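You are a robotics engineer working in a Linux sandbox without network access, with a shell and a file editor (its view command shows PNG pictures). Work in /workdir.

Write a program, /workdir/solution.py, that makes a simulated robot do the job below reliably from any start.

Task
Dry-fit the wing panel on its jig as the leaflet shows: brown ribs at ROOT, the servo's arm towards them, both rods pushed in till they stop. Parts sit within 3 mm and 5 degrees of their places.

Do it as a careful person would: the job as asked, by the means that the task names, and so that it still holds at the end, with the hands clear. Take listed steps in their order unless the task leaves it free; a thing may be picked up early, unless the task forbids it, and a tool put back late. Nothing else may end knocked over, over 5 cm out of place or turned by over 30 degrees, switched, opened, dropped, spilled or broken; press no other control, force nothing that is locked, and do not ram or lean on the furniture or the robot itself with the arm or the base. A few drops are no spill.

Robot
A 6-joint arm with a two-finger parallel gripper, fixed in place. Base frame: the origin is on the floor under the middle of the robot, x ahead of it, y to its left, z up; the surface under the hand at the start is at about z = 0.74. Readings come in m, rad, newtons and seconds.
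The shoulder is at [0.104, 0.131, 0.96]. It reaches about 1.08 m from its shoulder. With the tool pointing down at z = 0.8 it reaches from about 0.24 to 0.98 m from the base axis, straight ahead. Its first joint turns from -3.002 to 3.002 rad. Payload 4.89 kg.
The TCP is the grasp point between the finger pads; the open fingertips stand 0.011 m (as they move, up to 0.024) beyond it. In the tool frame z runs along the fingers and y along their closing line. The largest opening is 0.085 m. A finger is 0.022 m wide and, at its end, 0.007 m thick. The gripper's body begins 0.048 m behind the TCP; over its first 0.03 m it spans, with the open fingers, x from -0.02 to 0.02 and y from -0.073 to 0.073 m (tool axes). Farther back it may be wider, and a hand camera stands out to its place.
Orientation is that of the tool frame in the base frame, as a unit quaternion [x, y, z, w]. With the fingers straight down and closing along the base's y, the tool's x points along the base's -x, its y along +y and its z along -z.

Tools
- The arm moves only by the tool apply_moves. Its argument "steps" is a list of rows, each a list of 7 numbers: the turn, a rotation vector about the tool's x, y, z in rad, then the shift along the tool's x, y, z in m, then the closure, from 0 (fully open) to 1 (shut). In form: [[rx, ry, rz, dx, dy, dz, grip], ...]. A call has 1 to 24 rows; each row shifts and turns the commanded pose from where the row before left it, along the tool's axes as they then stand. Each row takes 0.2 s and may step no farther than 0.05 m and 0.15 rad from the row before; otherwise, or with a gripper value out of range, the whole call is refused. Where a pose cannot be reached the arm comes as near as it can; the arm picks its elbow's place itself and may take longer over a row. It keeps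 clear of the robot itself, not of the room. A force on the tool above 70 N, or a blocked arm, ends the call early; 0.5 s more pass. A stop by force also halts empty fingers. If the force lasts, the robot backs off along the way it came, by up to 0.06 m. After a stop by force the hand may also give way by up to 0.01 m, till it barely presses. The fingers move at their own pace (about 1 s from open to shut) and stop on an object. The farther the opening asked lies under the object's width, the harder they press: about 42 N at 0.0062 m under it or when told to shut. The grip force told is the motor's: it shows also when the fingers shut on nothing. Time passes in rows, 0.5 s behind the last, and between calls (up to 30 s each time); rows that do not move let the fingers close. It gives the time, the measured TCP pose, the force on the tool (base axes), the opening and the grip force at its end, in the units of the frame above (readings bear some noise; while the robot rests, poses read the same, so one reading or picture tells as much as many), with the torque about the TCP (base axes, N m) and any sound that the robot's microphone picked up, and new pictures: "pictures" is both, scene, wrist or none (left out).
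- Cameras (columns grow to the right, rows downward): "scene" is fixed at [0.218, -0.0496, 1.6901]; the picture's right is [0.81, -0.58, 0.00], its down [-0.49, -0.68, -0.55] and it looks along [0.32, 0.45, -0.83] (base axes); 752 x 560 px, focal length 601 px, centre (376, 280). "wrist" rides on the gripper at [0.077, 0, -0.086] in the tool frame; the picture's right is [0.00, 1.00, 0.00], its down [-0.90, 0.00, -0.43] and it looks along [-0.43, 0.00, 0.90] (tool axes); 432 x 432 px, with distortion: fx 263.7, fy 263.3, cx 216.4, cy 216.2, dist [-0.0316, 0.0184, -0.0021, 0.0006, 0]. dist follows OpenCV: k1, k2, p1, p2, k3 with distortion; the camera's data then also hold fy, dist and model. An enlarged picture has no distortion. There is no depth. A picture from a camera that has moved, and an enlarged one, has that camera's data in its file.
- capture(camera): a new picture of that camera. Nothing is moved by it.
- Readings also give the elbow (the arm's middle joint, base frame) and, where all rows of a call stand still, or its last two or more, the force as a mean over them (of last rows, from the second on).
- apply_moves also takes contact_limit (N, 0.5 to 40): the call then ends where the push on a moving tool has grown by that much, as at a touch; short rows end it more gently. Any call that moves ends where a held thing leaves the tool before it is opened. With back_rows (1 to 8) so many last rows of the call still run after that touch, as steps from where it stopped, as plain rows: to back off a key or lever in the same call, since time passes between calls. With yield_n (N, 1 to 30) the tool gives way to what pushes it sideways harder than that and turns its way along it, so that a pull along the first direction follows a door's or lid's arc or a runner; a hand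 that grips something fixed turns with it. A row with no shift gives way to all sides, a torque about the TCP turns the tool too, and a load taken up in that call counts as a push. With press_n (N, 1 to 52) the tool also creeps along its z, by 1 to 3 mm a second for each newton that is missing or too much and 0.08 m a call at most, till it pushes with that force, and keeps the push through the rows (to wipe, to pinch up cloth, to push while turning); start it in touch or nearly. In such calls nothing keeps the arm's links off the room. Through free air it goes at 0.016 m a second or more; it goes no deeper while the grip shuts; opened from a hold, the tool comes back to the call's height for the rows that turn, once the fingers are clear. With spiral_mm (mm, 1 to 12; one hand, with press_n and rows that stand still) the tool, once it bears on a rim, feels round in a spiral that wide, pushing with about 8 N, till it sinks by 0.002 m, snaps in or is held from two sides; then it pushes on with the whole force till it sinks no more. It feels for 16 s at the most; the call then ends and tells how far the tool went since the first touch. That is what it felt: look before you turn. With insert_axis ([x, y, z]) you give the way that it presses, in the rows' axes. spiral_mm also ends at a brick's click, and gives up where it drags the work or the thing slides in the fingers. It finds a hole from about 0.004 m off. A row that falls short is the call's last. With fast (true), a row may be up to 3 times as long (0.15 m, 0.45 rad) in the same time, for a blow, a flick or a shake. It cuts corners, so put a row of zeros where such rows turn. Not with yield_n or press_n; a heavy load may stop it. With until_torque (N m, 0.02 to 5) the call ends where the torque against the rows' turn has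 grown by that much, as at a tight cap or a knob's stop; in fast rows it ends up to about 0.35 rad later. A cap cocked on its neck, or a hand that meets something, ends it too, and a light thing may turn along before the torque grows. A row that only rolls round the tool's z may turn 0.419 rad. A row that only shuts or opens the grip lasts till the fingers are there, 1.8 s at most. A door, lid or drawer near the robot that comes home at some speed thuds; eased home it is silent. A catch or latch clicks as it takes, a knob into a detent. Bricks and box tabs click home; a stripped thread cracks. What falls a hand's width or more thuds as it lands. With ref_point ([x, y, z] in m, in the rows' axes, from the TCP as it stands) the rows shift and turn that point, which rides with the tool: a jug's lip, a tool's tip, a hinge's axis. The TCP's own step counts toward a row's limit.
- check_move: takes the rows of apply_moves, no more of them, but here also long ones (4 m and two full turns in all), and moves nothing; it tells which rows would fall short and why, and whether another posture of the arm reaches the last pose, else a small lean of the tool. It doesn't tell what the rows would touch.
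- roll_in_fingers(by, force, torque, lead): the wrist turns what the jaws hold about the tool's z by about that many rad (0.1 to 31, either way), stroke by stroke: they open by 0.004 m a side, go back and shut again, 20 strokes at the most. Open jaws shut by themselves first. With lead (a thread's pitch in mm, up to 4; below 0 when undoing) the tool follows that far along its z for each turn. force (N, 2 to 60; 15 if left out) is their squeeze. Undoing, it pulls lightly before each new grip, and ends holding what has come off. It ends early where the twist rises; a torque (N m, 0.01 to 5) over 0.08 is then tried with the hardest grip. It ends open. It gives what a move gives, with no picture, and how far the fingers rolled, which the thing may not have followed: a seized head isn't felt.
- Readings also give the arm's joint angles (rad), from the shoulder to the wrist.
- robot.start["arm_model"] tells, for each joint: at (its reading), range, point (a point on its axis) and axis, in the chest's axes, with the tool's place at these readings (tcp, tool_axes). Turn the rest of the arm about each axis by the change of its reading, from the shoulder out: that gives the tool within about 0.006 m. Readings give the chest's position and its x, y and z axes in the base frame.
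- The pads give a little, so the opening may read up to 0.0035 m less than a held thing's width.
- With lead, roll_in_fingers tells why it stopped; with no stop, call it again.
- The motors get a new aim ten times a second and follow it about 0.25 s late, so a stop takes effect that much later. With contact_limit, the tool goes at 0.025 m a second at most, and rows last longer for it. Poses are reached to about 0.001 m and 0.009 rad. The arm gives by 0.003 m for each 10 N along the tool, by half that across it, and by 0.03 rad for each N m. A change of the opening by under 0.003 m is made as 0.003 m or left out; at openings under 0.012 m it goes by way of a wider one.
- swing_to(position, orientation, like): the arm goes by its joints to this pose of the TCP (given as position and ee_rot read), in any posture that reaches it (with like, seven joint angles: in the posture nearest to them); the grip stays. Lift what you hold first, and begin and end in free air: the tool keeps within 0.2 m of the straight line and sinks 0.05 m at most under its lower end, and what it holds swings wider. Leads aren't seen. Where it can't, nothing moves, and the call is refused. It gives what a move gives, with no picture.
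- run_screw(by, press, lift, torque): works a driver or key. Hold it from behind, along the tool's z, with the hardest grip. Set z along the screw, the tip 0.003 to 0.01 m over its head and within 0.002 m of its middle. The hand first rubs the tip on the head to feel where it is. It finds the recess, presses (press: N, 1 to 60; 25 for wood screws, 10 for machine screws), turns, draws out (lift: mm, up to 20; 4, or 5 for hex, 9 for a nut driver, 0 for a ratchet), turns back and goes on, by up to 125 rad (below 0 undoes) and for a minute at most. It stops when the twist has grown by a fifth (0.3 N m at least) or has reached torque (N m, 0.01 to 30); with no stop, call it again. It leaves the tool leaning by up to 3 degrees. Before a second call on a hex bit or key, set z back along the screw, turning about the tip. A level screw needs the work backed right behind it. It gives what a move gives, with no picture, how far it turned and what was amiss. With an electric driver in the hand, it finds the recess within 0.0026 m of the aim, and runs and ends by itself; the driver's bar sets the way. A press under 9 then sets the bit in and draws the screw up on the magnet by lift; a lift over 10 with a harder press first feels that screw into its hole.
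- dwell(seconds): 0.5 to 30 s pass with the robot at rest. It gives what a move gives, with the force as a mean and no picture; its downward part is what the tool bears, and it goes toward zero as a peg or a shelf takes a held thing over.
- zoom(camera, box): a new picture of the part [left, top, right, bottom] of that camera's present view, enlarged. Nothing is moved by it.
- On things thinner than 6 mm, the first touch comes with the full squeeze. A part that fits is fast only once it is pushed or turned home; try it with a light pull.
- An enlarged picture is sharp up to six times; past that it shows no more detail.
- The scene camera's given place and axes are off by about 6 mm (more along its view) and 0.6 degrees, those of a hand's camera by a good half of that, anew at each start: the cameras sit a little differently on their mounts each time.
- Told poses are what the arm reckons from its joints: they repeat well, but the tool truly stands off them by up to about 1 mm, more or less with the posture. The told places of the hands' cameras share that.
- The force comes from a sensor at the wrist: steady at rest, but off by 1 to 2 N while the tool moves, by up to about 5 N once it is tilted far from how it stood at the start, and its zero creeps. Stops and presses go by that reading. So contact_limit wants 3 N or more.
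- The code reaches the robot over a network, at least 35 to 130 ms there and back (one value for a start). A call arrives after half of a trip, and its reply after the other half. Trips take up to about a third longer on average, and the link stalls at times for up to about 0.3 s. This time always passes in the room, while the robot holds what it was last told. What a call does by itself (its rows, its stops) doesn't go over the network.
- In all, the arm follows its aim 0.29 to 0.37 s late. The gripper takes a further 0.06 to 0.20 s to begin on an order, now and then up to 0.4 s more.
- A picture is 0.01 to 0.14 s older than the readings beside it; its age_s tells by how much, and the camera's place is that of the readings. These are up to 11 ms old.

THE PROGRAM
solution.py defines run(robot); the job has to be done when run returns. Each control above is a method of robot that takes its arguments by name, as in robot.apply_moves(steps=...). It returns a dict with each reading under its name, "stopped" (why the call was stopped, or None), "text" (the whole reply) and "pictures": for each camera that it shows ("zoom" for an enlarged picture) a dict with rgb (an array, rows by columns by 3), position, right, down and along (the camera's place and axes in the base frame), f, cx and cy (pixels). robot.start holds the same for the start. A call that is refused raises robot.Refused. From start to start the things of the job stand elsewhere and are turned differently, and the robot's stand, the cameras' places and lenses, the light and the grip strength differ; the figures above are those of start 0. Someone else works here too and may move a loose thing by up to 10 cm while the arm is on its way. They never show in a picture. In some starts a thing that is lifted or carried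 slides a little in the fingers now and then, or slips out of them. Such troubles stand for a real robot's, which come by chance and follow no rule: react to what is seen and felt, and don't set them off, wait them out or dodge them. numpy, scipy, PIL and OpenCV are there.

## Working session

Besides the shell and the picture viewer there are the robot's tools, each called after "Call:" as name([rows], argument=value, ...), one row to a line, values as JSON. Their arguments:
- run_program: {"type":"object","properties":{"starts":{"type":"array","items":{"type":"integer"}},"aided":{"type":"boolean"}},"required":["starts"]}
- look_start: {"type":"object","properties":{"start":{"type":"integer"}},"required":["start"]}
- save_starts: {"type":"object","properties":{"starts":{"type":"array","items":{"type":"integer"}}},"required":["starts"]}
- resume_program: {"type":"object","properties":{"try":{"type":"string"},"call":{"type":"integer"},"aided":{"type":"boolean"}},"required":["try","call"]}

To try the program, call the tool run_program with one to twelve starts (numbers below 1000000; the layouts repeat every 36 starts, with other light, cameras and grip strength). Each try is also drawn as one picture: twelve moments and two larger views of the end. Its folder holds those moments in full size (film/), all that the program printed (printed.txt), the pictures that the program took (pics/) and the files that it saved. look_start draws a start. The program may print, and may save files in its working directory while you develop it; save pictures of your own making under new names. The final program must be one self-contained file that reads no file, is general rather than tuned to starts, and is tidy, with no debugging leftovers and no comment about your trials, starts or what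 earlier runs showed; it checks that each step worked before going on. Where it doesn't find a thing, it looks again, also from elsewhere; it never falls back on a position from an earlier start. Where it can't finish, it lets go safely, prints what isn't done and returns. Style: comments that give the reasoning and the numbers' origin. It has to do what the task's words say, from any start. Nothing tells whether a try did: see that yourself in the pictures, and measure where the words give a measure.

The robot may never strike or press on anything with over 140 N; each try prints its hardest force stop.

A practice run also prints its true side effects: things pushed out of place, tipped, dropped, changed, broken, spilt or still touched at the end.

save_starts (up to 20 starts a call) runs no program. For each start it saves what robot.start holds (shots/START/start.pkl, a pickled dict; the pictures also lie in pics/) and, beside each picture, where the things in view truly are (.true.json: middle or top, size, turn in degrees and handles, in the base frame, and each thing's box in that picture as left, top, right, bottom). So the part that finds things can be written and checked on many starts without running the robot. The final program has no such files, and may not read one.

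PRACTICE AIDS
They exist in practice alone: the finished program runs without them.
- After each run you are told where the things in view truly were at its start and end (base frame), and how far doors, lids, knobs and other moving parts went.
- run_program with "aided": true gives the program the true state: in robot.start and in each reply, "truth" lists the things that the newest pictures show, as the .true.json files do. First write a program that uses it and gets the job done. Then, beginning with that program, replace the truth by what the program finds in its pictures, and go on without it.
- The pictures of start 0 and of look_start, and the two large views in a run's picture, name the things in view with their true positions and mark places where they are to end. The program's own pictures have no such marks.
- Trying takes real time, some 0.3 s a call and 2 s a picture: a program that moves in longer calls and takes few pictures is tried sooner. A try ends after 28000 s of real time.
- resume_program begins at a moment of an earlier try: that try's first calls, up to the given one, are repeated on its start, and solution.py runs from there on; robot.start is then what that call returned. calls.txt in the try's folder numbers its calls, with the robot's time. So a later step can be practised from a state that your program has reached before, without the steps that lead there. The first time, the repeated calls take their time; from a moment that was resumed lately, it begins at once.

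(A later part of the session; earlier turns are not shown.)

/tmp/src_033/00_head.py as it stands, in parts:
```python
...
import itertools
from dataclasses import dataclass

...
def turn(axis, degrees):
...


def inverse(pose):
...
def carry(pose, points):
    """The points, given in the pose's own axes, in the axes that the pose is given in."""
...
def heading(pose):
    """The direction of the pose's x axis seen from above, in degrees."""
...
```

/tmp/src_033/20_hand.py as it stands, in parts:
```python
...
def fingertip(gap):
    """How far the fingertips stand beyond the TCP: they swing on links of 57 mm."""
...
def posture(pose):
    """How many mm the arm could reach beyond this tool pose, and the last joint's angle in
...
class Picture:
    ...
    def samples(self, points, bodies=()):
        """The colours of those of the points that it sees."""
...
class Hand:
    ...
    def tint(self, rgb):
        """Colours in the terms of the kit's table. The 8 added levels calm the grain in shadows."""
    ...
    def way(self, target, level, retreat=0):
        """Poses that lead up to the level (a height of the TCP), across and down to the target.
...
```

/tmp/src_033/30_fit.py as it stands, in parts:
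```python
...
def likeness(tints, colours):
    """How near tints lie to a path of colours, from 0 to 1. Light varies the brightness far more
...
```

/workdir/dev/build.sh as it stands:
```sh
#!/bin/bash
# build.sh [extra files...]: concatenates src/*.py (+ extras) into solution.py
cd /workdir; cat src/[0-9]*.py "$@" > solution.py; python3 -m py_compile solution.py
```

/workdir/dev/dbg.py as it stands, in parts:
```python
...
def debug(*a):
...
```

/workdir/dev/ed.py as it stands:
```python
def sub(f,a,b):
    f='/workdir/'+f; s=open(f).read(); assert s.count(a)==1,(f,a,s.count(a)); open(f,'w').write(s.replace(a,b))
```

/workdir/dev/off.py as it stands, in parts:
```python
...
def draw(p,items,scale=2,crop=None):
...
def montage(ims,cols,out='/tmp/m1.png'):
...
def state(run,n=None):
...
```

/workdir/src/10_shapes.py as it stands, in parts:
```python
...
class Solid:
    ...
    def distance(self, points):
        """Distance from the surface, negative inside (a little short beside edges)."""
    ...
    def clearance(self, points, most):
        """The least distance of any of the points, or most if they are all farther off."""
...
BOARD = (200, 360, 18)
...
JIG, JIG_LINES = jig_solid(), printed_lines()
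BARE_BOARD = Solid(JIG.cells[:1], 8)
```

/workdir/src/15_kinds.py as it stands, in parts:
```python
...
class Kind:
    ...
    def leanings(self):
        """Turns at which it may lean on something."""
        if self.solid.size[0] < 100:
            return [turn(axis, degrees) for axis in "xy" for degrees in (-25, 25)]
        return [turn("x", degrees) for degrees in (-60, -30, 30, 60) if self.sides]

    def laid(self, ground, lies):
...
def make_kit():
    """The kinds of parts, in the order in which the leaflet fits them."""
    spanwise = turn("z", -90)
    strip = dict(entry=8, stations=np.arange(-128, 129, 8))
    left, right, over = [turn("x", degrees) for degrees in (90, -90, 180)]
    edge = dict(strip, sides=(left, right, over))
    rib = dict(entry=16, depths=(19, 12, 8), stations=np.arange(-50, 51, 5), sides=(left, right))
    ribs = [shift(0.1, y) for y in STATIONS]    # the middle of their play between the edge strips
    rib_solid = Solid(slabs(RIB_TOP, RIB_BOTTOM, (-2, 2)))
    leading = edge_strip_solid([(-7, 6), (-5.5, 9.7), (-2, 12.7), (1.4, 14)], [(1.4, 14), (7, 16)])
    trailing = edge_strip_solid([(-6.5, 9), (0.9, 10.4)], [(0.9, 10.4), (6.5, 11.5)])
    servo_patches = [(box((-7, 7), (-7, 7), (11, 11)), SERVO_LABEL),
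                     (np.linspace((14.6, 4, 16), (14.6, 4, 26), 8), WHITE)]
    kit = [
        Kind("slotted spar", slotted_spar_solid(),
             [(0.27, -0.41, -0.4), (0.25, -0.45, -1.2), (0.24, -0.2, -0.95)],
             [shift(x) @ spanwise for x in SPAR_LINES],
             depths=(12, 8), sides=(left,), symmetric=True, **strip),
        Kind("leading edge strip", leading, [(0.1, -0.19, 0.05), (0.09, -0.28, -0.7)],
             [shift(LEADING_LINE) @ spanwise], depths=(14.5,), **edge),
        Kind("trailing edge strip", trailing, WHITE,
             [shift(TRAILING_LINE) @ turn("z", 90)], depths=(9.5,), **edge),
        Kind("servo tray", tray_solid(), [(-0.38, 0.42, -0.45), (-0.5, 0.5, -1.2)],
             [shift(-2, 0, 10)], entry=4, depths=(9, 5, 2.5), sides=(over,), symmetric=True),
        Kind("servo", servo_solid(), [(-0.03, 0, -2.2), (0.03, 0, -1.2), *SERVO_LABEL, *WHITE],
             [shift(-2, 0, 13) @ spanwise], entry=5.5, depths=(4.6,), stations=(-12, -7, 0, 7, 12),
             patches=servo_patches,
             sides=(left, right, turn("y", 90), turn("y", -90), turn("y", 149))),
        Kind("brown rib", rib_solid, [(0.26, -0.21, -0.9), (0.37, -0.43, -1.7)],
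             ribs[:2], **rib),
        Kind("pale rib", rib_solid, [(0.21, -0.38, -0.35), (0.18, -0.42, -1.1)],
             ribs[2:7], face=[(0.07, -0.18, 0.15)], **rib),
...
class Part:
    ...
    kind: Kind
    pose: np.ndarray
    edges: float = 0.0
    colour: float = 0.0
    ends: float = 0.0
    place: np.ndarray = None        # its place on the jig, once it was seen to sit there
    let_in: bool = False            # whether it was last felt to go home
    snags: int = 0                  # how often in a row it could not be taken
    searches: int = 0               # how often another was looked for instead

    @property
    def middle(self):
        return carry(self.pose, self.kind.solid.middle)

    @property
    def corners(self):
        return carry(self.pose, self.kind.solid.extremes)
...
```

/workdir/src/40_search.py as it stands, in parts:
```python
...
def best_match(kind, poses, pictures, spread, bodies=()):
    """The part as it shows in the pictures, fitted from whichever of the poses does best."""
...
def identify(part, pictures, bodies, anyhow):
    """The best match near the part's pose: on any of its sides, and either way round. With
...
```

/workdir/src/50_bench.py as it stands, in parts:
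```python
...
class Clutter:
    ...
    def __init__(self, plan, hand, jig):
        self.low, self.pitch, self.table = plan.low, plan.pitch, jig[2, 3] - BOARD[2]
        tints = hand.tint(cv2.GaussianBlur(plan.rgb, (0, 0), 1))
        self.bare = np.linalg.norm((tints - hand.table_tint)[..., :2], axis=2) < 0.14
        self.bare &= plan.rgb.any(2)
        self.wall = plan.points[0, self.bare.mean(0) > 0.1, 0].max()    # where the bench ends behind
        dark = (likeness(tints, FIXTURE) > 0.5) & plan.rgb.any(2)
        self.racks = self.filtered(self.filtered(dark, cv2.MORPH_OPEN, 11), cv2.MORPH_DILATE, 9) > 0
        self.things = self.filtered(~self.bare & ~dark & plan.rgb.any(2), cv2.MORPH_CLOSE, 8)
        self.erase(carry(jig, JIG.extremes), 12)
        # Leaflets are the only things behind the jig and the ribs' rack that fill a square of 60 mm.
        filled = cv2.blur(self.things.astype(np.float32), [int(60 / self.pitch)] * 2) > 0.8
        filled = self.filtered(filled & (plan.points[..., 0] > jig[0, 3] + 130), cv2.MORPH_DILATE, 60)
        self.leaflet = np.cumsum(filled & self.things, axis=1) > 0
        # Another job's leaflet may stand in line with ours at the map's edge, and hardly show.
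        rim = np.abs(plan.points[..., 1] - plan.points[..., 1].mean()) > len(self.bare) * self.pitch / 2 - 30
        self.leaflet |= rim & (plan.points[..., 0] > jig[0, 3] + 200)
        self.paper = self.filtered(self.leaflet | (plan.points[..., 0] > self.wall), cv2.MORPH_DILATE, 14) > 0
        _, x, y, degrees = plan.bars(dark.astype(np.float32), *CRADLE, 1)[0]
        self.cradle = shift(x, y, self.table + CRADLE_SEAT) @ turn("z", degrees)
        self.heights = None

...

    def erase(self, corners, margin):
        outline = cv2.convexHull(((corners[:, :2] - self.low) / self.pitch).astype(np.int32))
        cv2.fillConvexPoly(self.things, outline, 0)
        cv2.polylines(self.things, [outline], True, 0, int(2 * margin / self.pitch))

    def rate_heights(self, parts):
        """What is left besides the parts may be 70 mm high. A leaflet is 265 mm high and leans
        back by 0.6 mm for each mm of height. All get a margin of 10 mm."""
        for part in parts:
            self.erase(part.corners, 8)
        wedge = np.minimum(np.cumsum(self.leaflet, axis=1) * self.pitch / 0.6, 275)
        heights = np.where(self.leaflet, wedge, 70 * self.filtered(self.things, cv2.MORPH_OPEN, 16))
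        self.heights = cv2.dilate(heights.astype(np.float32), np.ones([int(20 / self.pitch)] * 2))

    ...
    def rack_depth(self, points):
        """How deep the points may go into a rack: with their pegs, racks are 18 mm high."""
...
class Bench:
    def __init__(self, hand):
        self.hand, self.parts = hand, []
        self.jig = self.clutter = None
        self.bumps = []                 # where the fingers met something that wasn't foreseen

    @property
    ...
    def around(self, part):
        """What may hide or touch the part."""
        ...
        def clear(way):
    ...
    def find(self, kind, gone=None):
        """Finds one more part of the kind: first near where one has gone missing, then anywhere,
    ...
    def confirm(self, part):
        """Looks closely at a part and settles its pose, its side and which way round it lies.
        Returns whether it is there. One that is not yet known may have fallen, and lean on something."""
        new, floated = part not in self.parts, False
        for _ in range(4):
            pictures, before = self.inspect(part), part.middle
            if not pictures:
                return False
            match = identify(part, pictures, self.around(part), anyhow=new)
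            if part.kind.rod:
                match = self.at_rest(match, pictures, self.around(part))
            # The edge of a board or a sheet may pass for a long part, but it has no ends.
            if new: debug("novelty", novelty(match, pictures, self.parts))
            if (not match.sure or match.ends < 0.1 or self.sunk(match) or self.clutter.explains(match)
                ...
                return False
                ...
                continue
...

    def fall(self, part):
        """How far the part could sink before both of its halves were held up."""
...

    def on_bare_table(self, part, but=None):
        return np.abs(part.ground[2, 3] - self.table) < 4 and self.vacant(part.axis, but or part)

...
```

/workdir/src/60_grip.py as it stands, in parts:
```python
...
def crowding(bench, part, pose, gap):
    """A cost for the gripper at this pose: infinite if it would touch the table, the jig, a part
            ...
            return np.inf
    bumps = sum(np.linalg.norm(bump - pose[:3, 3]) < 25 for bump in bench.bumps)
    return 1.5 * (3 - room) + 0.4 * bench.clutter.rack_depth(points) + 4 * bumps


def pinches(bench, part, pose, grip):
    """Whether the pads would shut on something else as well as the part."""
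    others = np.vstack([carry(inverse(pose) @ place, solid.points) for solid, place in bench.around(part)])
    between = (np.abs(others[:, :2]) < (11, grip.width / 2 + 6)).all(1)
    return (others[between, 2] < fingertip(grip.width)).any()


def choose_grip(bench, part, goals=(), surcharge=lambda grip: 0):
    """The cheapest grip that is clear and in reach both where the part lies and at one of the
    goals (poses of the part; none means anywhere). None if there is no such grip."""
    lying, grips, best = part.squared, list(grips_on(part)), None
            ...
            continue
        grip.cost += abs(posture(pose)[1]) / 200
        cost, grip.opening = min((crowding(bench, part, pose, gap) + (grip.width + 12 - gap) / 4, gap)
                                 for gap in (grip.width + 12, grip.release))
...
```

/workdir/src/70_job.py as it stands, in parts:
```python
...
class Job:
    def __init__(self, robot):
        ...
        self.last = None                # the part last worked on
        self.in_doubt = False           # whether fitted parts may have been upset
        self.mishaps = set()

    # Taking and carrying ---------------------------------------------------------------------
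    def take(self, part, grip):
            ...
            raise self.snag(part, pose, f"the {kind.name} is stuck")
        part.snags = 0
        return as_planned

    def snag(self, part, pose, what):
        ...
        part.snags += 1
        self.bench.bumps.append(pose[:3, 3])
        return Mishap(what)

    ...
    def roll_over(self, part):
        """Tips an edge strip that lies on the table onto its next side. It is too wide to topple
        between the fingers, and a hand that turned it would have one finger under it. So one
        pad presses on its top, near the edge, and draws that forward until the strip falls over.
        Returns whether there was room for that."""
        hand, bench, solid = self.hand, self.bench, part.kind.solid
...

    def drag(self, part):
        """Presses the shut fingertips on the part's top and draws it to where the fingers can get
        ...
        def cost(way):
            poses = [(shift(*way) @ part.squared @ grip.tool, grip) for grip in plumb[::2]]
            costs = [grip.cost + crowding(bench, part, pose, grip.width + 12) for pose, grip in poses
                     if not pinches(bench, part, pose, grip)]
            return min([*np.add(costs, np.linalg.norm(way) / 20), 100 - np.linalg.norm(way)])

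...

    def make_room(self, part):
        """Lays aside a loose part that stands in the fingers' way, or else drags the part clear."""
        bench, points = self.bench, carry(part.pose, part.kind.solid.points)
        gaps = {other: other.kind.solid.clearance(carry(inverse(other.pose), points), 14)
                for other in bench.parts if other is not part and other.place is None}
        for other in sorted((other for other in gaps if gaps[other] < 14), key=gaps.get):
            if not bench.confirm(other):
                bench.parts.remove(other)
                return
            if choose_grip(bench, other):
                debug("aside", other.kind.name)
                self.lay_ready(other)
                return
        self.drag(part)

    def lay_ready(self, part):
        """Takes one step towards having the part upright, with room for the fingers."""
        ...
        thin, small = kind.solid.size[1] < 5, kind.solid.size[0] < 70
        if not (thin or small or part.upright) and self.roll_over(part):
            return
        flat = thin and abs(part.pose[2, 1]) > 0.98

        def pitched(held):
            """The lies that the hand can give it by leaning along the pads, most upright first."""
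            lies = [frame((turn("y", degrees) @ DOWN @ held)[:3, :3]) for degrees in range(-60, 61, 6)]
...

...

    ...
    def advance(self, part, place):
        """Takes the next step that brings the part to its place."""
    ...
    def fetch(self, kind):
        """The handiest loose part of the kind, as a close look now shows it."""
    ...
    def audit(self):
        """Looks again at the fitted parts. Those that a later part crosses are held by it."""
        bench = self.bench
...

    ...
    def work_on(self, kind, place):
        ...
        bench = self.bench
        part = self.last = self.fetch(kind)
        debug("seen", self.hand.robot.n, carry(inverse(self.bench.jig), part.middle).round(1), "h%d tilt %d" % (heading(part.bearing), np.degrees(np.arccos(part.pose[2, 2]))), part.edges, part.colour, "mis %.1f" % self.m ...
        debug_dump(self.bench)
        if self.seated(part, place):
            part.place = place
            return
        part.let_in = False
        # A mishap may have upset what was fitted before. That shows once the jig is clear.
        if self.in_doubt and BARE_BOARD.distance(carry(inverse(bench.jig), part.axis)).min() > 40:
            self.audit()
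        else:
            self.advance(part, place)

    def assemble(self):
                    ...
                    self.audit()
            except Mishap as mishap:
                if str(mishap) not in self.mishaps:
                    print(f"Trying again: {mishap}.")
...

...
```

View /tmp/m1.png

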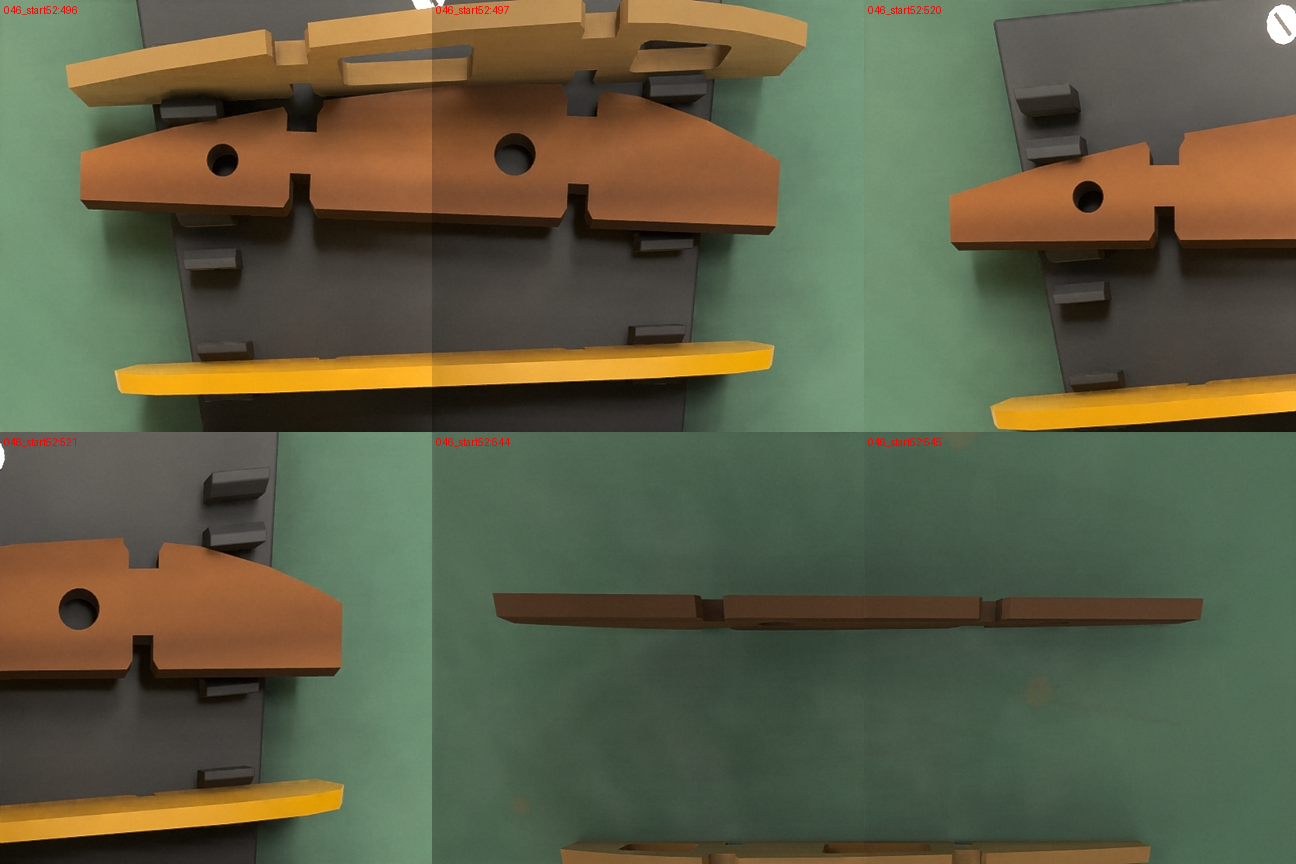

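```bash
cd /workdir && cp -r src /tmp/src_046 && cat > /tmp/e1.py <<'EOF'
import sys; sys.path.insert(0,'dev')
from ed import sub
K='src/15_kinds.py'; B='src/50_bench.py'; G='src/60_grip.py'; J='src/70_job.py'; H='src/00_head.py'
sub(H,'from dataclasses import dataclass','from dataclasses import dataclass, field')
sub(K,'''        if self.solid.size[0] < 100:
            return [turn(axis, degrees) for axis in "xy" for degrees in (-25, 25)]
        return [turn("x", degrees) for degrees in (-60, -30, 30, 60) if self.sides]
''','''        rolls = [turn("x", side * degrees) for side in (-1, 1) for degrees in (30, 60, 120, 150) if self.sides]
        return rolls + [turn("y", degrees) for degrees in (-25, 25) if self.solid.size[0] < 100]
''')
sub(K,'''    rib = dict(entry=16, depths=(19, 12, 8), stations=np.arange(-50, 51, 5), sides=(left, right))
''','''    # Upside down, a rib rocks on its curved top by up to 9 degrees.
    rib = dict(entry=16, depths=(19, 12, 8), stations=np.arange(-50, 51, 5),
               sides=(left, right, over @ turn("y", -5)))
''')
sub(K,'depths=(12, 8), sides=(left,), symmetric=True','depths=(12, 8), sides=(left, over), symmetric=True')
sub(K,'depths=(9, 5, 2.5), sides=(over,), symmetric=True','depths=(9, 5, 2.5), sides=(over, left), symmetric=True')
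sub(K,'''    searches: int = 0 ''','''    bumps: list = field(default_factory=list)       # where the fingertips stood each time
    searches: int = 0 ''')
sub(B,'''        self.bumps = []                 # where the fingers met something that wasn't foreseen
''','')
sub(B,'''    def erase(self, corners, margin):
        outline = cv2.convexHull(((corners[:, :2] - self.low) / self.pitch).astype(np.int32))
        cv2.fillConvexPoly(self.things, outline, 0)
        cv2.polylines(self.things, [outline], True, 0, int(2 * margin / self.pitch))
''','''    def footprint(self, corners, margin):
        outline = cv2.convexHull(((corners[:, :2] - self.low) / self.pitch).astype(np.int32))
        image = cv2.fillConvexPoly(np.zeros(self.bare.shape, np.uint8), outline, 1)
        return cv2.polylines(image, [outline], True, 1, int(2 * margin / self.pitch)) > 0
''')
sub(B,'self.erase(carry(jig, JIG.extremes), 12)','self.things[self.footprint(carry(jig, JIG.extremes), 12)] = 0')
sub(B,'''            self.erase(part.corners, 8)
''','''            self.things[self.footprint(part.corners, 8)] = 0
            if part.kind.name == "servo tray":                  # it hides the post that it rests on
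                self.racks |= self.footprint(part.corners, 1)
''')
sub(B,'''        Returns whether it is there. One that is not yet known may have fallen, and lean on something."""''',
'''        Returns whether it is there. One that has fallen, or been knocked, may lean on something."""''')
sub(B,'self.around(part), anyhow=new)','self.around(part), anyhow=new or part.snags > 0)')
sub(B,'''    def on_bare_table(''','''    def off_jig(self, part, margin):
        """Whether the part lies that far outside the board, seen from above."""
        return (np.abs(carry(inverse(self.jig), part.axis)[:, :2]) > np.divide(BOARD[:2], 2) + margin).any(1).all()

    def on_bare_table(''')
sub(G,'''    bumps = sum(np.linalg.norm(bump - pose[:3, 3]) < 25 for bump in bench.bumps)
    return 1.5 * (3 - room) + 0.4 * bench.clutter.rack_depth(points) + 4 * bumps
''','''    return 1.5 * (3 - room) + 0.4 * bench.clutter.rack_depth(points)


def fingertips(pose, gap):
    return carry(pose, [(0, side * (gap / 2 + 3.5), fingertip(gap)) for side in (-1, 1)])


def wariness(part, pose, gap):
    """A cost for putting a finger where one stood when the part could not be taken."""
    tips = fingertips(pose, gap)[:, None]
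    count = sum(np.linalg.norm(tips - bump, axis=2).min() < 25 for bump in part.bumps)
    return 4 * count if count < 3 else np.inf
''')
sub(G,'''        grip.cost += abs(posture(pose)[1]) / 200
''','''        grip.cost += abs(posture(pose)[1]) / 200 + wariness(part, pose, grip.width + 12)
''')
sub(J,'''        part.snags = 0
        return as_planned''','''        part.snags, part.bumps = 0, []
        return as_planned''')
sub(J,'self.bench.bumps.append(pose[:3, 3])','part.bumps.append(fingertips(pose, self.hand.gap))')
sub(J,'''            costs = [grip.cost + crowding(bench, part, pose, grip.width + 12) for pose, grip in poses
                     if not pinches(bench, part, pose, grip)]''','''            costs = [grip.cost + crowding(bench, part, pose, grip.width + 12) + wariness(part, pose, grip.width + 12)
                     for pose, grip in poses if not pinches(bench, part, pose, grip)]''')
sub(J,'''    def make_room(self, part):
        """Lays aside a loose part that stands in the fingers' way, or else drags the part clear."""
        bench, points = self.bench, carry(part.pose, part.kind.solid.points)
        gaps = {other: other.kind.solid.clearance(carry(inverse(other.pose), points), 14)
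                for other in bench.parts if other is not part and other.place is None}
        for other in sorted((other for other in gaps if gaps[other] < 14), key=gaps.get):
            if not bench.confirm(other):
                bench.parts.remove(other)
                return
            if choose_grip(bench, other):
                debug("aside", other.kind.name)
                self.lay_ready(other)
                return
        self.drag(part)
''','''    def lay_aside(self, part, in_the_way):
        """Lays aside one of the other loose parts that are in the way. Returns whether it did, or
        found that one of them is gone."""
        bench = self.bench
        for other in bench.parts:
            if other is not part and other.place is None and other.snags < 4 and in_the_way(other):
                if not bench.confirm(other):
                    bench.parts.remove(other)
                    return True
                if choose_grip(bench, other):
                    debug("aside", other.kind.name)
                    self.lay_ready(other)
                    return True
        return False

    def make_room(self, part):
        """Lays aside a part that stands within a finger's room (14 mm), or else drags the part clear."""
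        points = carry(part.pose, part.kind.solid.points)
        if not self.lay_aside(part, lambda other: other.kind.solid.clearance(carry(inverse(other.pose), points), 14) < 14):
            self.drag(part)
''')
sub(J,'''        if not (thin or small or part.upright) and self.roll_over(part):
            return
        flat = thin and abs(part.pose[2, 1]) > 0.98
''','''        flat = thin and abs(part.pose[2, 1]) > 0.98
        if not (flat or small or part.upright) and self.roll_over(part):
            return
''')
sub(J,'''        """Tips an edge strip that lies on the table onto its next side. It is too wide to topple
        between the fingers, and a hand that turned it would have one finger under it. So one
        pad presses on its top, near the edge, and draws that forward until the strip falls over.
        Returns whether there was room for that."""''','''        """Tips a long part that lies on the table onto its next side. An edge strip is too wide to
        topple between the fingers, and a hand that turned it would have one finger under it. So
        one pad presses on its top, near the edge, and draws that forward until the part falls
        over. Returns whether there was room for that."""''')
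sub(J,'''        self.in_doubt = False

    def left_to_do''','''        for kind in self.missed:
            if sum(part.kind is kind for part in bench.parts) < len(kind.places):
                with contextlib.suppress(Lost):
                    bench.find(kind)
        self.in_doubt = False

    def left_to_do''')
sub(J,'''        """Looks again at the fitted parts. Those that a later part crosses are held by it."""''',
'''        """Looks again at the fitted parts, and for missing ones. Parts that a later part crosses
        are held by it."""''')
sub(J,'''        self.mishaps = set()
''','''        self.missed = set()             # the kinds for which a search has been in vain
        self.mishaps = set()
''')
sub(J,'''        if self.in_doubt and BARE_BOARD.distance(carry(inverse(bench.jig), part.axis)).min() > 40:
            self.audit()
        else:
            self.advance(part, place)
''','''        clear = bench.off_jig(part, 30)
        if clear and self.in_doubt:
            self.audit()
        elif not (clear and self.lay_aside(part, lambda other: not bench.off_jig(other, 0))):
            self.advance(part, place)
''')
sub(J,'''            except Mishap as mishap:
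                if str(mishap)''','''            except Lost:
                if kind in self.missed:
                    raise
                # It may lie under a fitted part that it has upset in its fall.
                self.audit()
                self.missed.add(kind)
                self.in_doubt = True
            except Mishap as mishap:
                if str(mishap)''')
EOF
python3 /tmp/e1.py && dev/build.sh dev/dbg.py && cat dev/resume.txt && grep -n "dwell" runs/046_start49/moves.txt runs/046_start51/moves.txt runs/046_start52/moves.txt | cut -c1-120; sed -n '/^30[0-9] /p' runs/046_start49/moves.txt | cut -c1-120
```

```text
1
runs/046_start49/moves.txt:110:221 dwell 0 {'seconds': 1} t=330.5 [639.2 408.2 808.2] gap 44.5 F [0.4 0.  0. ] T [0.01 0
runs/046_start49/moves.txt:156:301 dwell 0 {'seconds': 1} t=469.7 [590.2 403.  820.3] gap 44.1 F [-0.6  0.6 -0.2] T [-0.
runs/046_start51/moves.txt:30:73 dwell 0 {'seconds': 1} t=121.0 [568.7 321.9 813.3] gap 18.0 F [ 0.  -0.5 -0.3] T [ 0.09
runs/046_start51/moves.txt:73:155 dwell 0 {'seconds': 1} t=255.7 [616.6 291.9 814.7] gap 18.0 F [-0.1 -0.2 -0.1] T [ 0.0
runs/046_start51/moves.txt:153:287 dwell 0 {'seconds': 1} t=493.2 [631.2 109.8 809.9] gap 27.7 F [ 0.  -0.3 -0.5] T [ 0.
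runs/046_start51/moves.txt:218:410 dwell 0 {'seconds': 1} t=694.5 [672.1 421.3 807. ] gap 45.7 F [ 0.1  0.  -0.4] T [0.0
runs/046_start52/moves.txt:110:219 dwell 0 {'seconds': 1} t=328.0 [571.9 280.3 807.2] gap 44.4 F [0.6 0.6 0.1] T [-0.1  
runs/046_start52/moves.txt:165:313 dwell 0 {'seconds': 1} t=505.4 [572.  281.4 820.2] gap 44.0 F [0.4 0.2 0.5] T [-0.05 
runs/046_start52/moves.txt:194:368 dwell 0 {'seconds': 1} t=601.5 [569.9 126.1 848.6] gap 18.0 F [0.1 0.5 0.6] T [-0.08 
runs/046_start52/moves.txt:241:448 dwell 0 {'seconds': 1} t=742.0 [563.6 546.  842. ] gap 18.0 F [0.4 0.4 0.7] T [-0.05 
runs/046_start52/moves.txt:576:1028 dwell 0 {'seconds': 1} t=1648.2 [435.4 264.4 841.1] gap 18.0 F [0.4 0.6 0.8] T [-0.0
runs/046_start52/moves.txt:626:1118 dwell 0 {'seconds': 1} t=1797.4 [570.2 170.1 840.4] gap 18.0 F [0.8 0.6 0.3] T [-0.0
300 apply_moves 2 {} t=468.1 [590.2 403.  820.3] gap 44.1 F [-0.6  0.3 -0.4] T [-0.02 -0.09  0.03] 
301 dwell 0 {'seconds': 1} t=469.7 [590.2 403.  820.3] gap 44.1 F [-0.6  0.6 -0.2] T [-0.06 -0.1   0.03] 
302 apply_moves 2 {} t=470.8 [590.  403.1 831.8] gap 44.1 F [-0.1 -0.1 -0.3] T [ 0.02 -0.02  0.01] 
303 apply_moves 2 {} t=472.7 [590.  403.1 831.8] gap 0.0 F [-0.2  0.2 -0.2] T [ 0.   -0.03  0.01] 
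304 apply_moves 3 {} t=474.0 [590.1 402.8 850.3] gap 0.0 F [ 0.1  0.3 -0.2] T [-0.05  0.02  0.  ] 
305 apply_moves 2 {} t=476.4 [590.1 402.9 850.2] gap 85.1 F [-0.2  0.8 -0.6] T [-0.11 -0.02  0.  ] 
306 apply_moves 11 {} t=479.4 [ 599.1  417.1 1082.5] gap 85.1 F [-0.1 -0.1 -0.3] T [ 0.02 -0.02  0.03] 
309 apply_moves 7 {} t=481.8 [ 599.8  337.7 1083.2] gap 85.1 F [ 0.   0.8 -0.2] T [-0.1   0.    0.01] 
```

```bash
cd /workdir && cat > /tmp/e2.py <<'EOF'
import sys; sys.path.insert(0,'dev')
from ed import sub
J='src/70_job.py'
sub(J,'''            except Lost:
                if kind in self.missed:
                    raise
                # It may lie under a fitted part that it has upset in its fall.
                self.audit()
                self.missed.add(kind)
                self.in_doubt = True
''','')
sub(J,'''        part = self.last = self.fetch(kind)
''','''        try:
            part = self.last = self.fetch(kind)
        except Lost:
            if kind in self.missed:
                raise
            # It may lie under a fitted part that it has upset in its fall.
            self.audit()
            self.missed.add(kind)
            self.in_doubt = True
            return
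''')
EOF
python3 /tmp/e2.py && dev/build.sh dev/dbg.py
```

```text
(no output)
```

Call:
resume_program(try="046_start49", call=304, aided=true)

```text
start 49: the program ran to its end; ended at 1765 s after 774 calls; force stops 1, the hardest at 76 N; side effects: none; picture: runs/047_start49/film.png
truly, at the start (base frame, m): pale rib middle [0.569, 0.816, 0.762], turned -90.0 degrees; pale rib middle [0.569, 0.787, 0.762], turned -90.0 degrees; pale rib middle [0.569, 0.729, 0.762], turned -90.0 degrees; pale rib middle [0.569, 0.7, 0.762], turned -90.0 degrees; root rib middle [0.569, 0.758, 0.762], turned -90.0 degrees; slotted spar middle [0.652, 0.161, 0.759], turned 1.0 degrees; slotted spar middle [0.637, 0.137, 0.759], turned 1.0 degrees; leading edge strip middle [0.644, 0.086, 0.76], turned 0.0 degrees; trailing edge strip middle [0.644, 0.055, 0.758], turned 0.0 degrees; top spar middle [0.644, 0.024, 0.755], turned 0.0 degrees; top spar middle [0.649, -0.04, 0.743], turned 177.0 degrees; wing joiner rod middle [0.717, 0.275, 0.764], turned -90.0 degrees; locating rod middle [0.751, 0.275, 0.763], turned -90.0 degrees; servo mount middle [0.739, 0.45, 0.758], turned -90.0 degrees; flat wing servo middle [0.723, 0.592, 0.753], turned 52.0 degrees
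truly, at the end (base frame, m): tip plate middle [0.569, 0.671, 0.766], turned -90.0 degrees; pale rib middle [0.569, 0.729, 0.762], turned -90.0 degrees; pale rib middle [0.569, 0.7, 0.762], turned -90.0 degrees; pale rib middle [0.569, 0.613, 0.762], turned -90.0 degrees; root rib middle [0.569, 0.758, 0.762], turned -90.0 degrees; root rib middle [0.569, 0.642, 0.762], turned -90.0 degrees; slotted spar middle [0.543, 0.38, 0.765], turned 90.0 degrees; slotted spar middle [0.603, 0.38, 0.765], turned 90.0 degrees; leading edge strip middle [0.498, 0.38, 0.766], turned -90.0 degrees; trailing edge strip middle [0.653, 0.38, 0.764], turned -90.0 degrees; top spar middle [0.644, 0.024, 0.755], turned 0.0 degrees; top spar middle [0.649, -0.04, 0.743], turned 177.0 degrees; wing joiner rod middle [0.717, 0.275, 0.764], turned -90.0 degrees; locating rod middle [0.751, 0.275, 0.763], turned -90.0 degrees; servo mount middle [0.573, 0.38, 0.772], turned -90.0 degrees; flat wing servo middle [0.573, 0.378, 0.784], turned -90.0 degrees
Trying again: the fingers shut on nothing at the servo tray.
Trying again: there is no room for the fingers round the servo.
The wing panel is dry-fitted.
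```

```bash
cd /workdir && python3 dev/sum.py 047_start49 -w400; grep -n "force\|70 N" runs/047_start49/moves.txt | cut -c1-300 | head -20
```

```text
## 047_start49 drops 0 
= servo 304
x x x x x x AUDIT servo tray [inf inf inf]
= servo tray 408
  412 (-1 8 16) h176 t111 e.63: x ? 
  446 (-165 -7 -14) h-179 t0 e.53: ? 
  528 (-165 -7 -14) h-179 t0 e.49: x 
  536 (-165 -7 -13) h-179 t0 e.50: d10.6 d9.1 d-1.5 
  601 (-2 -3 17) h0 t89 e.37: 
  619 (-164 3 -13) h0 t0 e.56: ! fingers shut on nothing at the servo tra x ? 
  649 (-163 74 -14) h179 t0 e.53: d0.3 
  672 (-2 0 14) h-179 t1 e.47 m0.7: ? 
  727 (0 40 12) h-66 t1 e.20: !re is no room
53:423 apply_moves 24 {'contact_limit': 4} t=685.7 [410.  366.8 765.8] gap 63.8 F [1.3 3.4 0.4] T [-0.28  0.06  0.05] stopped in row 18: the force on the tool changed by as much as was asked; the commanded pose now lies on the row's line, as far along as the tool got
113:557 apply_moves 12 {'contact_limit': 4} t=879.9 [571.9 387.6 801.8] gap 7.2 F [-5.3 14.9 16.8] T [ 0.26  0.   -0.09] stopped in row 4: the force on the tool changed by as much as was asked; the commanded pose now lies on the row's line, as far along as the tool got
117:567 apply_moves 3 {} t=886.0 [574.  373.2 800.3] gap 3.0 F [-3.7 14.2 23.9] T [ 0.34 -0.16  0.11] stopped in row 3: the force on the tool passed its limit at 76 N (the readings are from after the stop); the commanded pose is now the measured one
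121:575 apply_moves 12 {'contact_limit': 4} t=891.8 [573.1 379.3 800.4] gap 2.7 F [ 2.1  1.2 -0.1] T [ 0.03 -0.13 -0.02] stopped in row 3: the force on the tool changed by as much as was asked; the commanded pose now lies on the row's line, as far along as the tool got
143:612 apply_moves 24 {'contact_limit': 4} t=943.1 [410.4 396.4 760. ] gap 63.8 F [ 0.2 -2.  -1.9] T [-0.05  0.    0.13] stopped in row 17: the force on the tool changed by as much as was asked; the commanded pose now lies on the row's line, as far along as the tool got
152:624 apply_moves 14 {'contact_limit': 4} t=966.8 [410.  384.7 762. ] gap 42.9 F [ 0.2 -0.4  0.9] T [0.05 0.04 0.02] stopped in row 14: the force on the tool changed by as much as was asked; the commanded pose now lies on the row's line, as far along as the tool got
176:664 apply_moves 12 {'contact_limit': 4} t=1034.4 [572.7 380.2 791.6] gap 30.8 F [ 0.3 -0.5  0.3] T [0.07 0.04 0.01] stopped in row 10: the force on the tool changed by as much as was asked; the commanded pose now lies on the row's line, as far along as the tool got
208:735 apply_moves 21 {'contact_limit': 3} t=1150.7 [572.3 428.  792.7] gap 0.0 F [ 0.1 -0.6  0. ] T [0.09 0.   0.02] stopped in row 17: the force on the tool changed by as much as was asked; the commanded pose now lies on the row's line, as far along as the tool got
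285:914 apply_moves 20 {'contact_limit': 3} t=1469.3 [562.1 427.4 792.8] gap 0.0 F [ 0.6 -1.1  0. ] T [0.17 0.03 0.  ] stopped in row 17: the force on the tool changed by as much as was asked; the commanded pose now lies on the row's line, as far along as the tool got
330:1009 apply_moves 24 {'contact_limit': 4} t=1656.0 [410.1 367.8 776.3] gap 27.4 F [ 1.4  1.7 -0.2] T [0.07 0.09 0.09] stopped in row 21: the force on the tool changed by as much as was asked; the commanded pose now lies on the row's line, as far along as the tool got
355:1051 apply_moves 14 {'contact_limit': 4} t=1730.6 [572.9 380.1 800.4] gap 30.0 F [ 0.3 -1.   0.6] T [0.16 0.03 0.01] stopped in row 10: the force on the tool changed by as much as was asked; the commanded pose now lies on the row's line, as far along as the tool got
```

```bash
cd /workdir && grep -v "^match\|^redness\|^novelty\|^   jig\|^hover\|^truth" runs/047_start49/log.txt | cut -c1-220 | sed -n '12,200p'; sed -n '108,125p' runs/047_start49/moves.txt | cut -c1-170
```

```text
try [579.62 402.96 756.14] 0.19 0.7463766 0.75
refused [580.43 401.91 755.62] 0.29 0.03921798 0.29
try [573.55 413.39 790.09] 0.22 0.5790955 0.54
refused [572.66 415.31 788.04] 0.10 0.5254371 0.12
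AUDIT servo tray [inf inf inf]
===== servo tray 408
seen 412 [-1.7  8.3 16. ] h176 tilt 111 0.63 0.9831123 mis inf TRUE servo mo [-0.26 -0.78  0.15] yaw 86.0 tilt 111
plan [573.26 388.78 791.66   0.     0.    86.06] 4.03 76.03 64.03
grip None 63.80 64.03 32.70 [-0.7 -0.1  0.4] [-0.31  0.35 -0.5 ]
refused [409.59 378.12 738.56] 0.21 0.9019057 0.37
try [408.97 372.77 738.19] 0.67 0.99689966 1.00
seen 446 [-165.3   -7.5  -14. ] h-179 tilt 0 0.53 0.9702015 mis 163.3 TRUE servo mo [ 0.37 -1.05  0.15] yaw -90.0 tilt 0
try [580.01 406.88 770.14] 0.38 0.8313487 0.83
seen 528 [-165.5   -7.4  -14.1] h-179 tilt 0 0.49 0.9711557 mis 163.5 TRUE servo mo [ 0.49 -1.07  0.28] yaw -90.0 tilt 0
refused [580.3  407.23 769.7 ] 0.24 0.430463 0.20
seen 536 [-165.4   -7.6  -13.7] h-179 tilt 0 0.50 0.96709365 mis 163.4 TRUE servo mo [ 0.41 -0.9  -0.1 ] yaw -90.0 tilt 0
plan [409.59 372.9  763.57   0.     0.     0.14] 2.30 43.03 31.03
grip None 31.20 31.03 34.20 [-0.7  0.2  0.6] [ 0.37  0.77 -0.1 ]
held [-0.36 -0.21  0.05 -0.   -0.01 -0.07] 0.35 0.21 0.05 0.03
down 4 10.69
held [-0.1  -0.01  0.01 -0.   -0.   -0.  ] 0.03 0.03
down 4 9.11
held [-0.04 -0.    0.    0.   -0.   -0.  ] 0.03 0.01
down 4 -1.58
seen 601 [-2.6 -3.2 17.7] h0 tilt 89 0.37 0.6922343 mis inf TRUE servo mo [-0.35 -0.27 -0.49] yaw 90.0 tilt 90
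plan [572.35 377.27 793.21   0.     0.    89.64] 3.51 76.03 64.03
grip None 63.80 64.03 34.00 [-0.1 -0.3  0. ] [ 0.87  0.36 -0.44]
seen 619 [-164.7    3.9  -13.2] h0 tilt 0 0.56 0.9745108 mis 162.7 TRUE servo mo [-0.29 -0.43 -0.68] yaw -90.0 tilt 0
plan [410.29 384.43 761.65   0.     0.    -0.28] 1.31 43.03 31.03
grip stop 0.00 31.03 24.50 [0.  0.7 5.1] [-0.05  0.85  0.53]
MISHAP the fingers shut on nothing at the servo tray
refused [409.75 384.22 744.54] 0.00 0.05239947 0.00
try [411.27 455.04 739.38] 0.72 0.9971545 1.00
seen 649 [-163.6   74.7  -14.2] h179 tilt 0 0.53 0.9729904 mis 161.6 TRUE servo mo [ 0.6  -0.23  0.28] yaw -90.0 tilt 0
plan [411.4  455.23 763.19   0.     0.    -0.23] 2.34 43.03 31.03
grip None 30.80 31.03 33.40 [0.3 0.  1. ] [-0.25  0.47 -0.21]
held [ 0.19 -0.11 -0.02 -0.02  0.01 -0.05] 0.35 0.25 0.06 0.03
down 4 0.30
seen 672 [-2.4  0.6 14.4] h-179 tilt 1 0.47 0.99019367 mis 0.7 TRUE servo mo [ 0.38 -1.07 -0.26] yaw -90.0 tilt 0
try [574.47 421.14 771.41] 0.38 0.8423954 0.84
seen 727 [-0.2 40.7 12.2] h-66 tilt 1 0.20 0.5745139 mis 43.6 TRUE flat win [ 0.21 -0.12  0.88] yaw -66.0 tilt 0
MISHAP there is no room for the fingers round the servo
seen 732 [-0.2 40.6 12.3] h-66 tilt 1 0.19 0.59913844 mis 43.6 TRUE flat win [ 0.22 -0.08  0.78] yaw -66.0 tilt 0
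drag [-10.   0.   0.] 90.00
touch 1.29 [ 0.1 -0.6  0. ]
pressed None [ 3.1 -0.2  4.7] [-9.4 -0.5 -0.1]
seen 742 [-10.4  39.9  11.9] h-66 tilt 1 0.19 0.61830485 mis 42.8 TRUE flat win [ 0.39 -0.31  1.22] yaw -66.0 tilt 0
MISHAP there is no room for the fingers round the servo
refused [564.85 421.88 770.7 ] 0.22 0.47968066 0.21
try [564.37 420.13 771.24] 0.35 0.78835404 0.73
refused [564.71 420.38 770.  ] 0.17 0.7143643 0.13
try [558.75 417.76 771.46] 0.26 0.4168182 0.42
refused [560.23 419.34 773.67] 0.22 0.36947522 0.23
try [569.88 422.57 771.17] 0.25 0.18018313 0.18
refused [566.14 422.51 770.31] 0.21 0.43125615 0.22
try [564.35 420.05 770.32] 0.37 0.8205561 0.82
seen 873 [-10.2  39.9  11.6] h-66 tilt 1 0.19 0.5721178 mis 42.8 TRUE flat win [ 0.21 -0.32  1.48] yaw -66.0 tilt 0
MISHAP there is no room for the fingers round the servo
refused [563.77 423.26 767.33] 0.21 0.39463437 0.13
try [564.42 420.15 770.39] 0.34 0.7629968 0.73
seen 892 [-10.4  39.8  12.2] h-66 tilt 1 0.19 0.6476666 mis 42.8 TRUE flat win [ 0.37 -0.25  0.88] yaw -66.0 tilt 0
MISHAP there is no room for the fingers round the servo
refused [566.2  421.94 770.64] 0.19 0.34552467 0.20
try [564.33 420.06 771.14] 0.35 0.768959 0.71
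seen 911 [-10.2  39.8  12.2] h-66 tilt 1 0.18 0.5223162 mis 42.8 TRUE flat win [ 0.22 -0.25  0.96] yaw -66.0 tilt 0
drag [ 0.01 22.    0.  ] 78.00
touch 1.58 [ 0.6 -1.1  0. ]
pressed None [ 0.4 -3.6  3.8] [-0.4 20.3 -0.2]
seen 921 [-10.9  60.   11.9] h-66 tilt 1 0.19 0.5492948 mis 63.0 TRUE flat win [-0.05 -0.42  1.15] yaw -66.0 tilt 0
MISHAP there is no room for the fingers round the servo
refused [565.49 442.81 770.39] 0.22 0.535817 0.22
try [563.53 440.35 770.72] 0.34 0.76386684 0.73
refused [564.   440.46 770.16] 0.18 0.54257274 0.15
try [557.89 437.9  771.14] 0.24 0.4137987 0.41
refused [558.71 440.95 771.78] 0.23 0.3957362 0.22
try [563.69 440.38 771.05] 0.38 0.8490107 0.85
seen 998 [-9.6 62.4 12.7] h-65 tilt 89 0.22 0.5701709 mis inf TRUE flat win [-1.38 -2.81  0.42] yaw -66.0 tilt 0
plan [571.77 445.67 789.06   0.     0.    23.98] 3.44 39.63 27.63
grip None 27.40 27.63 33.40 [ 0.5 -1.   0.1] [ 0.36  0.68 -0.43]
refused [409.83 385.63 753.02] 0.20 0.3201868 0.12
try [409.7  395.16 752.68] 0.43 0.8781741 0.88
seen 1032 [-165.    15.2   -5.6] h-1 tilt 2 0.32 0.96310866 mis 176.8 TRUE flat win [ 0.02 -0.74  0.74] yaw -2.0 tilt 0
plan [408.18 395.79 768.76   0.     0.    -1.48] 3.77 42.03 30.03
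grip None 30.00 30.03 33.90 [ 0.3 -1.3 -0.1] [ 0.76  0.15 -0.76]
held [ 1.    0.13  0.13  0.04 -0.04 -0.02] 0.23 0.13 0.09 0.09
down 4 0.52
seen 1059 [-2.1 -1.5 25.6] h-90 tilt 1 0.32 0.6573452 mis 0.9 TRUE flat win [ 0.15 -0.97  0.54] yaw -90.0 tilt 0
===== slotted spar 1059
546 apply_moves 3 {'contact_limit': 6} t=872.4 [573.6 381.  807.4] gap 31.2 F [-0.4 -0.5  3. ] T [ 0.05 -0.07  0.02] 
549 apply_moves 3 {} t=874.0 [574.4 378.9 804.1] gap 30.8 F [ 0.8 -1.7 13.3] T [ 0.1  -0.22 -0.02] 
551 apply_moves 3 {} t=875.5 [573.7 379.6 800. ] gap 30.8 F [ 2.5 -1.9 16.7] T [ 0.2  -0.15 -0.05] 
553 apply_moves 3 {} t=876.9 [573.4 380.4 799.4] gap 30.8 F [ 4.2 -1.4 18.9] T [ 0.2   0.03 -0.03] 
555 apply_moves 3 {} t=878.4 [573.1 379.5 798.6] gap 30.8 F [ 4.3  0.6 19.5] T [ 0.17  0.08 -0.15] 
557 apply_moves 12 {'contact_limit': 4} t=879.9 [571.9 387.6 801.8] gap 7.2 F [-5.3 14.9 16.8] T [ 0.26  0.   -0.09] stopped in row 4: the force on the tool changed by as
561 apply_moves 2 {} t=881.5 [571.9 387.8 801.7] gap 7.2 F [-6.2 14.  24.8] T [ 0.09  0.05 -0.04] 
563 apply_moves 4 {} t=883.2 [572.4 387.2 802.2] gap 6.8 F [-6.5 34.8 29.3] T [ 0.73 -0.07  0.04] 
565 apply_moves 3 {} t=884.6 [572.6 386.  802.7] gap 6.5 F [-4.2 53.2 37.5] T [ 1.14  0.38 -0.1 ] 
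567 apply_moves 3 {} t=886.0 [574.  373.2 800.3] gap 3.0 F [-3.7 14.2 23.9] T [ 0.34 -0.16  0.11] stopped in row 3: the force on the tool passed its limit at 76 N (the re
569 apply_moves 3 {} t=887.5 [572.8 383.3 800.5] gap 2.7 F [ 1.7 -0.1  1.1] T [ 0.04 -0.06  0.  ] 
571 apply_moves 3 {} t=888.9 [572.8 380.4 800.2] gap 2.7 F [3.9 2.7 5. ] T [ 0.05 -0.07 -0.04] 
573 apply_moves 3 {} t=890.4 [573.  379.8 800.3] gap 2.7 F [3.4 2.  8.1] T [ 0.1  -0.09 -0.02] 
575 apply_moves 12 {'contact_limit': 4} t=891.8 [573.1 379.3 800.4] gap 2.7 F [ 2.1  1.2 -0.1] T [ 0.03 -0.13 -0.02] stopped in row 3: the force on the tool changed by as
579 apply_moves 2 {} t=893.4 [572.9 379.1 800.2] gap 2.7 F [3.5 1.  1.5] T [ 0.04 -0.18  0.  ] 
581 apply_moves 3 {} t=894.8 [572.9 379.4 800.2] gap 2.7 F [2.9 1.4 5.4] T [ 0.06 -0.19  0.  ] 
583 apply_moves 3 {} t=896.3 [572.9 379.3 800.2] gap 2.7 F [ 1.9  2.  12.8] T [ 0.04 -0.2  -0.01] 
585 apply_moves 3 {} t=897.8 [572.9 379.3 800.1] gap 2.7 F [ 1.6  1.7 16.7] T [ 0.05 -0.24 -0.01] 
```

```bash
cd /workdir && cat > /tmp/t1.py <<'EOF'
import sys; sys.path.insert(0,'/workdir/dev')
from off import *
import re
# every 'seen' of the servo in these runs: identify again from the last pictures, print scores of the best and of the 180-degree twin
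for run in sys.argv[1:]:
    d=glob.glob(f'/workdir/runs/{run}*')[0]
    for l in open(d+'/log.txt'):
        m=re.match(r'seen (\d+) .*TRUE flat win.*yaw (\S+)',l)
        if not m: continue
        n=int(m[1]); j=state(run,n); part=[p for p in j.bench.parts if p.kind.name=='servo'][0]
        pics=[j.pic(c) for c in sorted(j.files) if c<=n][-2:]
        b=j.bench.around(part); t=time.time()
        a=identify(part,pics,b,True)
        tw=best_match(part.kind,[a.pose@turn('z',180)],pics,(3,1.5,3,4,2,1),b)
        print(run,n,carry(inverse(j.bench.jig),a.middle).round(),'yaw %d (true %s) tilt %d'%(heading(a.pose),m[2],np.degrees(np.arccos(a.pose[2,2]))),'e%.2f c%.2f n%.2f'%(a.edges,a.colour,a.ends),'twin e%.2f c%.2f'%(tw.edges,tw.colour),'%.1fs'%(time.time()-t))
EOF
python3 /tmp/t1.py 047_start49 046_start50 046_start52 041_start45 041_start46
```

```text
047_start49 727 [-0. 41. 12.] yaw -66 (true -66.0) tilt 1 e0.20 c0.57 n0.16 twin e0.16 c0.60 3.7s
047_start49 732 [-0. 41. 12.] yaw -66 (true -66.0) tilt 1 e0.19 c0.59 n0.15 twin e0.15 c0.57 3.7s
047_start49 742 [-10.  40.  12.] yaw -66 (true -66.0) tilt 1 e0.19 c0.62 n0.17 twin e0.15 c0.61 3.7s
047_start49 873 [-10.  40.  12.] yaw -66 (true -66.0) tilt 1 e0.19 c0.57 n0.16 twin e0.15 c0.60 3.6s
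047_start49 892 [-10.  40.  12.] yaw -66 (true -66.0) tilt 1 e0.19 c0.65 n0.16 twin e0.15 c0.56 3.6s
047_start49 911 [-11.  42.  13.] yaw -66 (true -66.0) tilt 94 e0.23 c0.31 n0.24 twin e0.18 c0.36 10.9s
047_start49 921 [-11.  60.  12.] yaw -66 (true -66.0) tilt 1 e0.19 c0.55 n0.17 twin e0.15 c0.64 3.8s
047_start49 998 [-9. 63. 14.] yaw -66 (true -66.0) tilt 85 e0.26 c0.45 n0.29 twin e0.21 c0.41 7.3s
047_start49 1032 [-165.   15.   -6.] yaw -1 (true -2.0) tilt 2 e0.32 c0.96 n0.27 twin e0.27 c0.02 2.8s
047_start49 1059 [-2. -1. 26.] yaw -90 (true -90.0) tilt 1 e0.32 c0.66 n0.27 twin e0.27 c0.50 0.2s
```

```bash
cd /workdir && cat > /tmp/t2.py <<'EOF'
import sys; sys.path.insert(0,'/workdir/dev')
from off import *
ims=[]
for run,n in [('047_start49',727),('047_start49',1032),('047_start49',1059)]:
    j=state(run,n); part=[p for p in j.bench.parts if p.kind.name=='servo'][0]
    pics=[j.pic(c) for c in sorted(j.files) if c<=n][-2:]
    for p in pics:
        ims.append(draw(p,[(part.kind.solid,part.pose,(0,255,255))],1))
        for pts,col in part.kind.patches:
            s=p.samples(carry(part.pose,pts),j.bench.around(part))
            if len(s): t=j.hand.tint(s); print(n,len(s),np.median(t,0),likeness(t,col).mean())
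montage(ims,3)
EOF
python3 /tmp/t2.py
```

```text
727 8 [ 1.17 -0.34 -1.33] 0.70126355
727 8 [ 0.01 -0.01 -0.81] 0.9902127
727 8 [ 0.26  0.09 -0.31] 0.19426504
727 8 [-0.01  0.05 -0.22] 0.9567485
1032 8 [ 1.02 -0.1  -0.73] 0.9999763
1032 8 [-0.01 -0.   -0.1 ] 0.9984268
1032 8 [ 1.36 -0.28 -0.8 ] 0.8525056
1032 8 [-0.    0.02  0.21] 0.998683
1059 8 [ 1.15 -0.32 -1.4 ] 0.8333483
1059 8 [ 0.03 -0.05 -0.82] 0.9541409
1059 8 [ 0.17  0.1  -0.13] 0.12933592
1059 8 [-0.01  0.05 -0.12] 0.95839715
```

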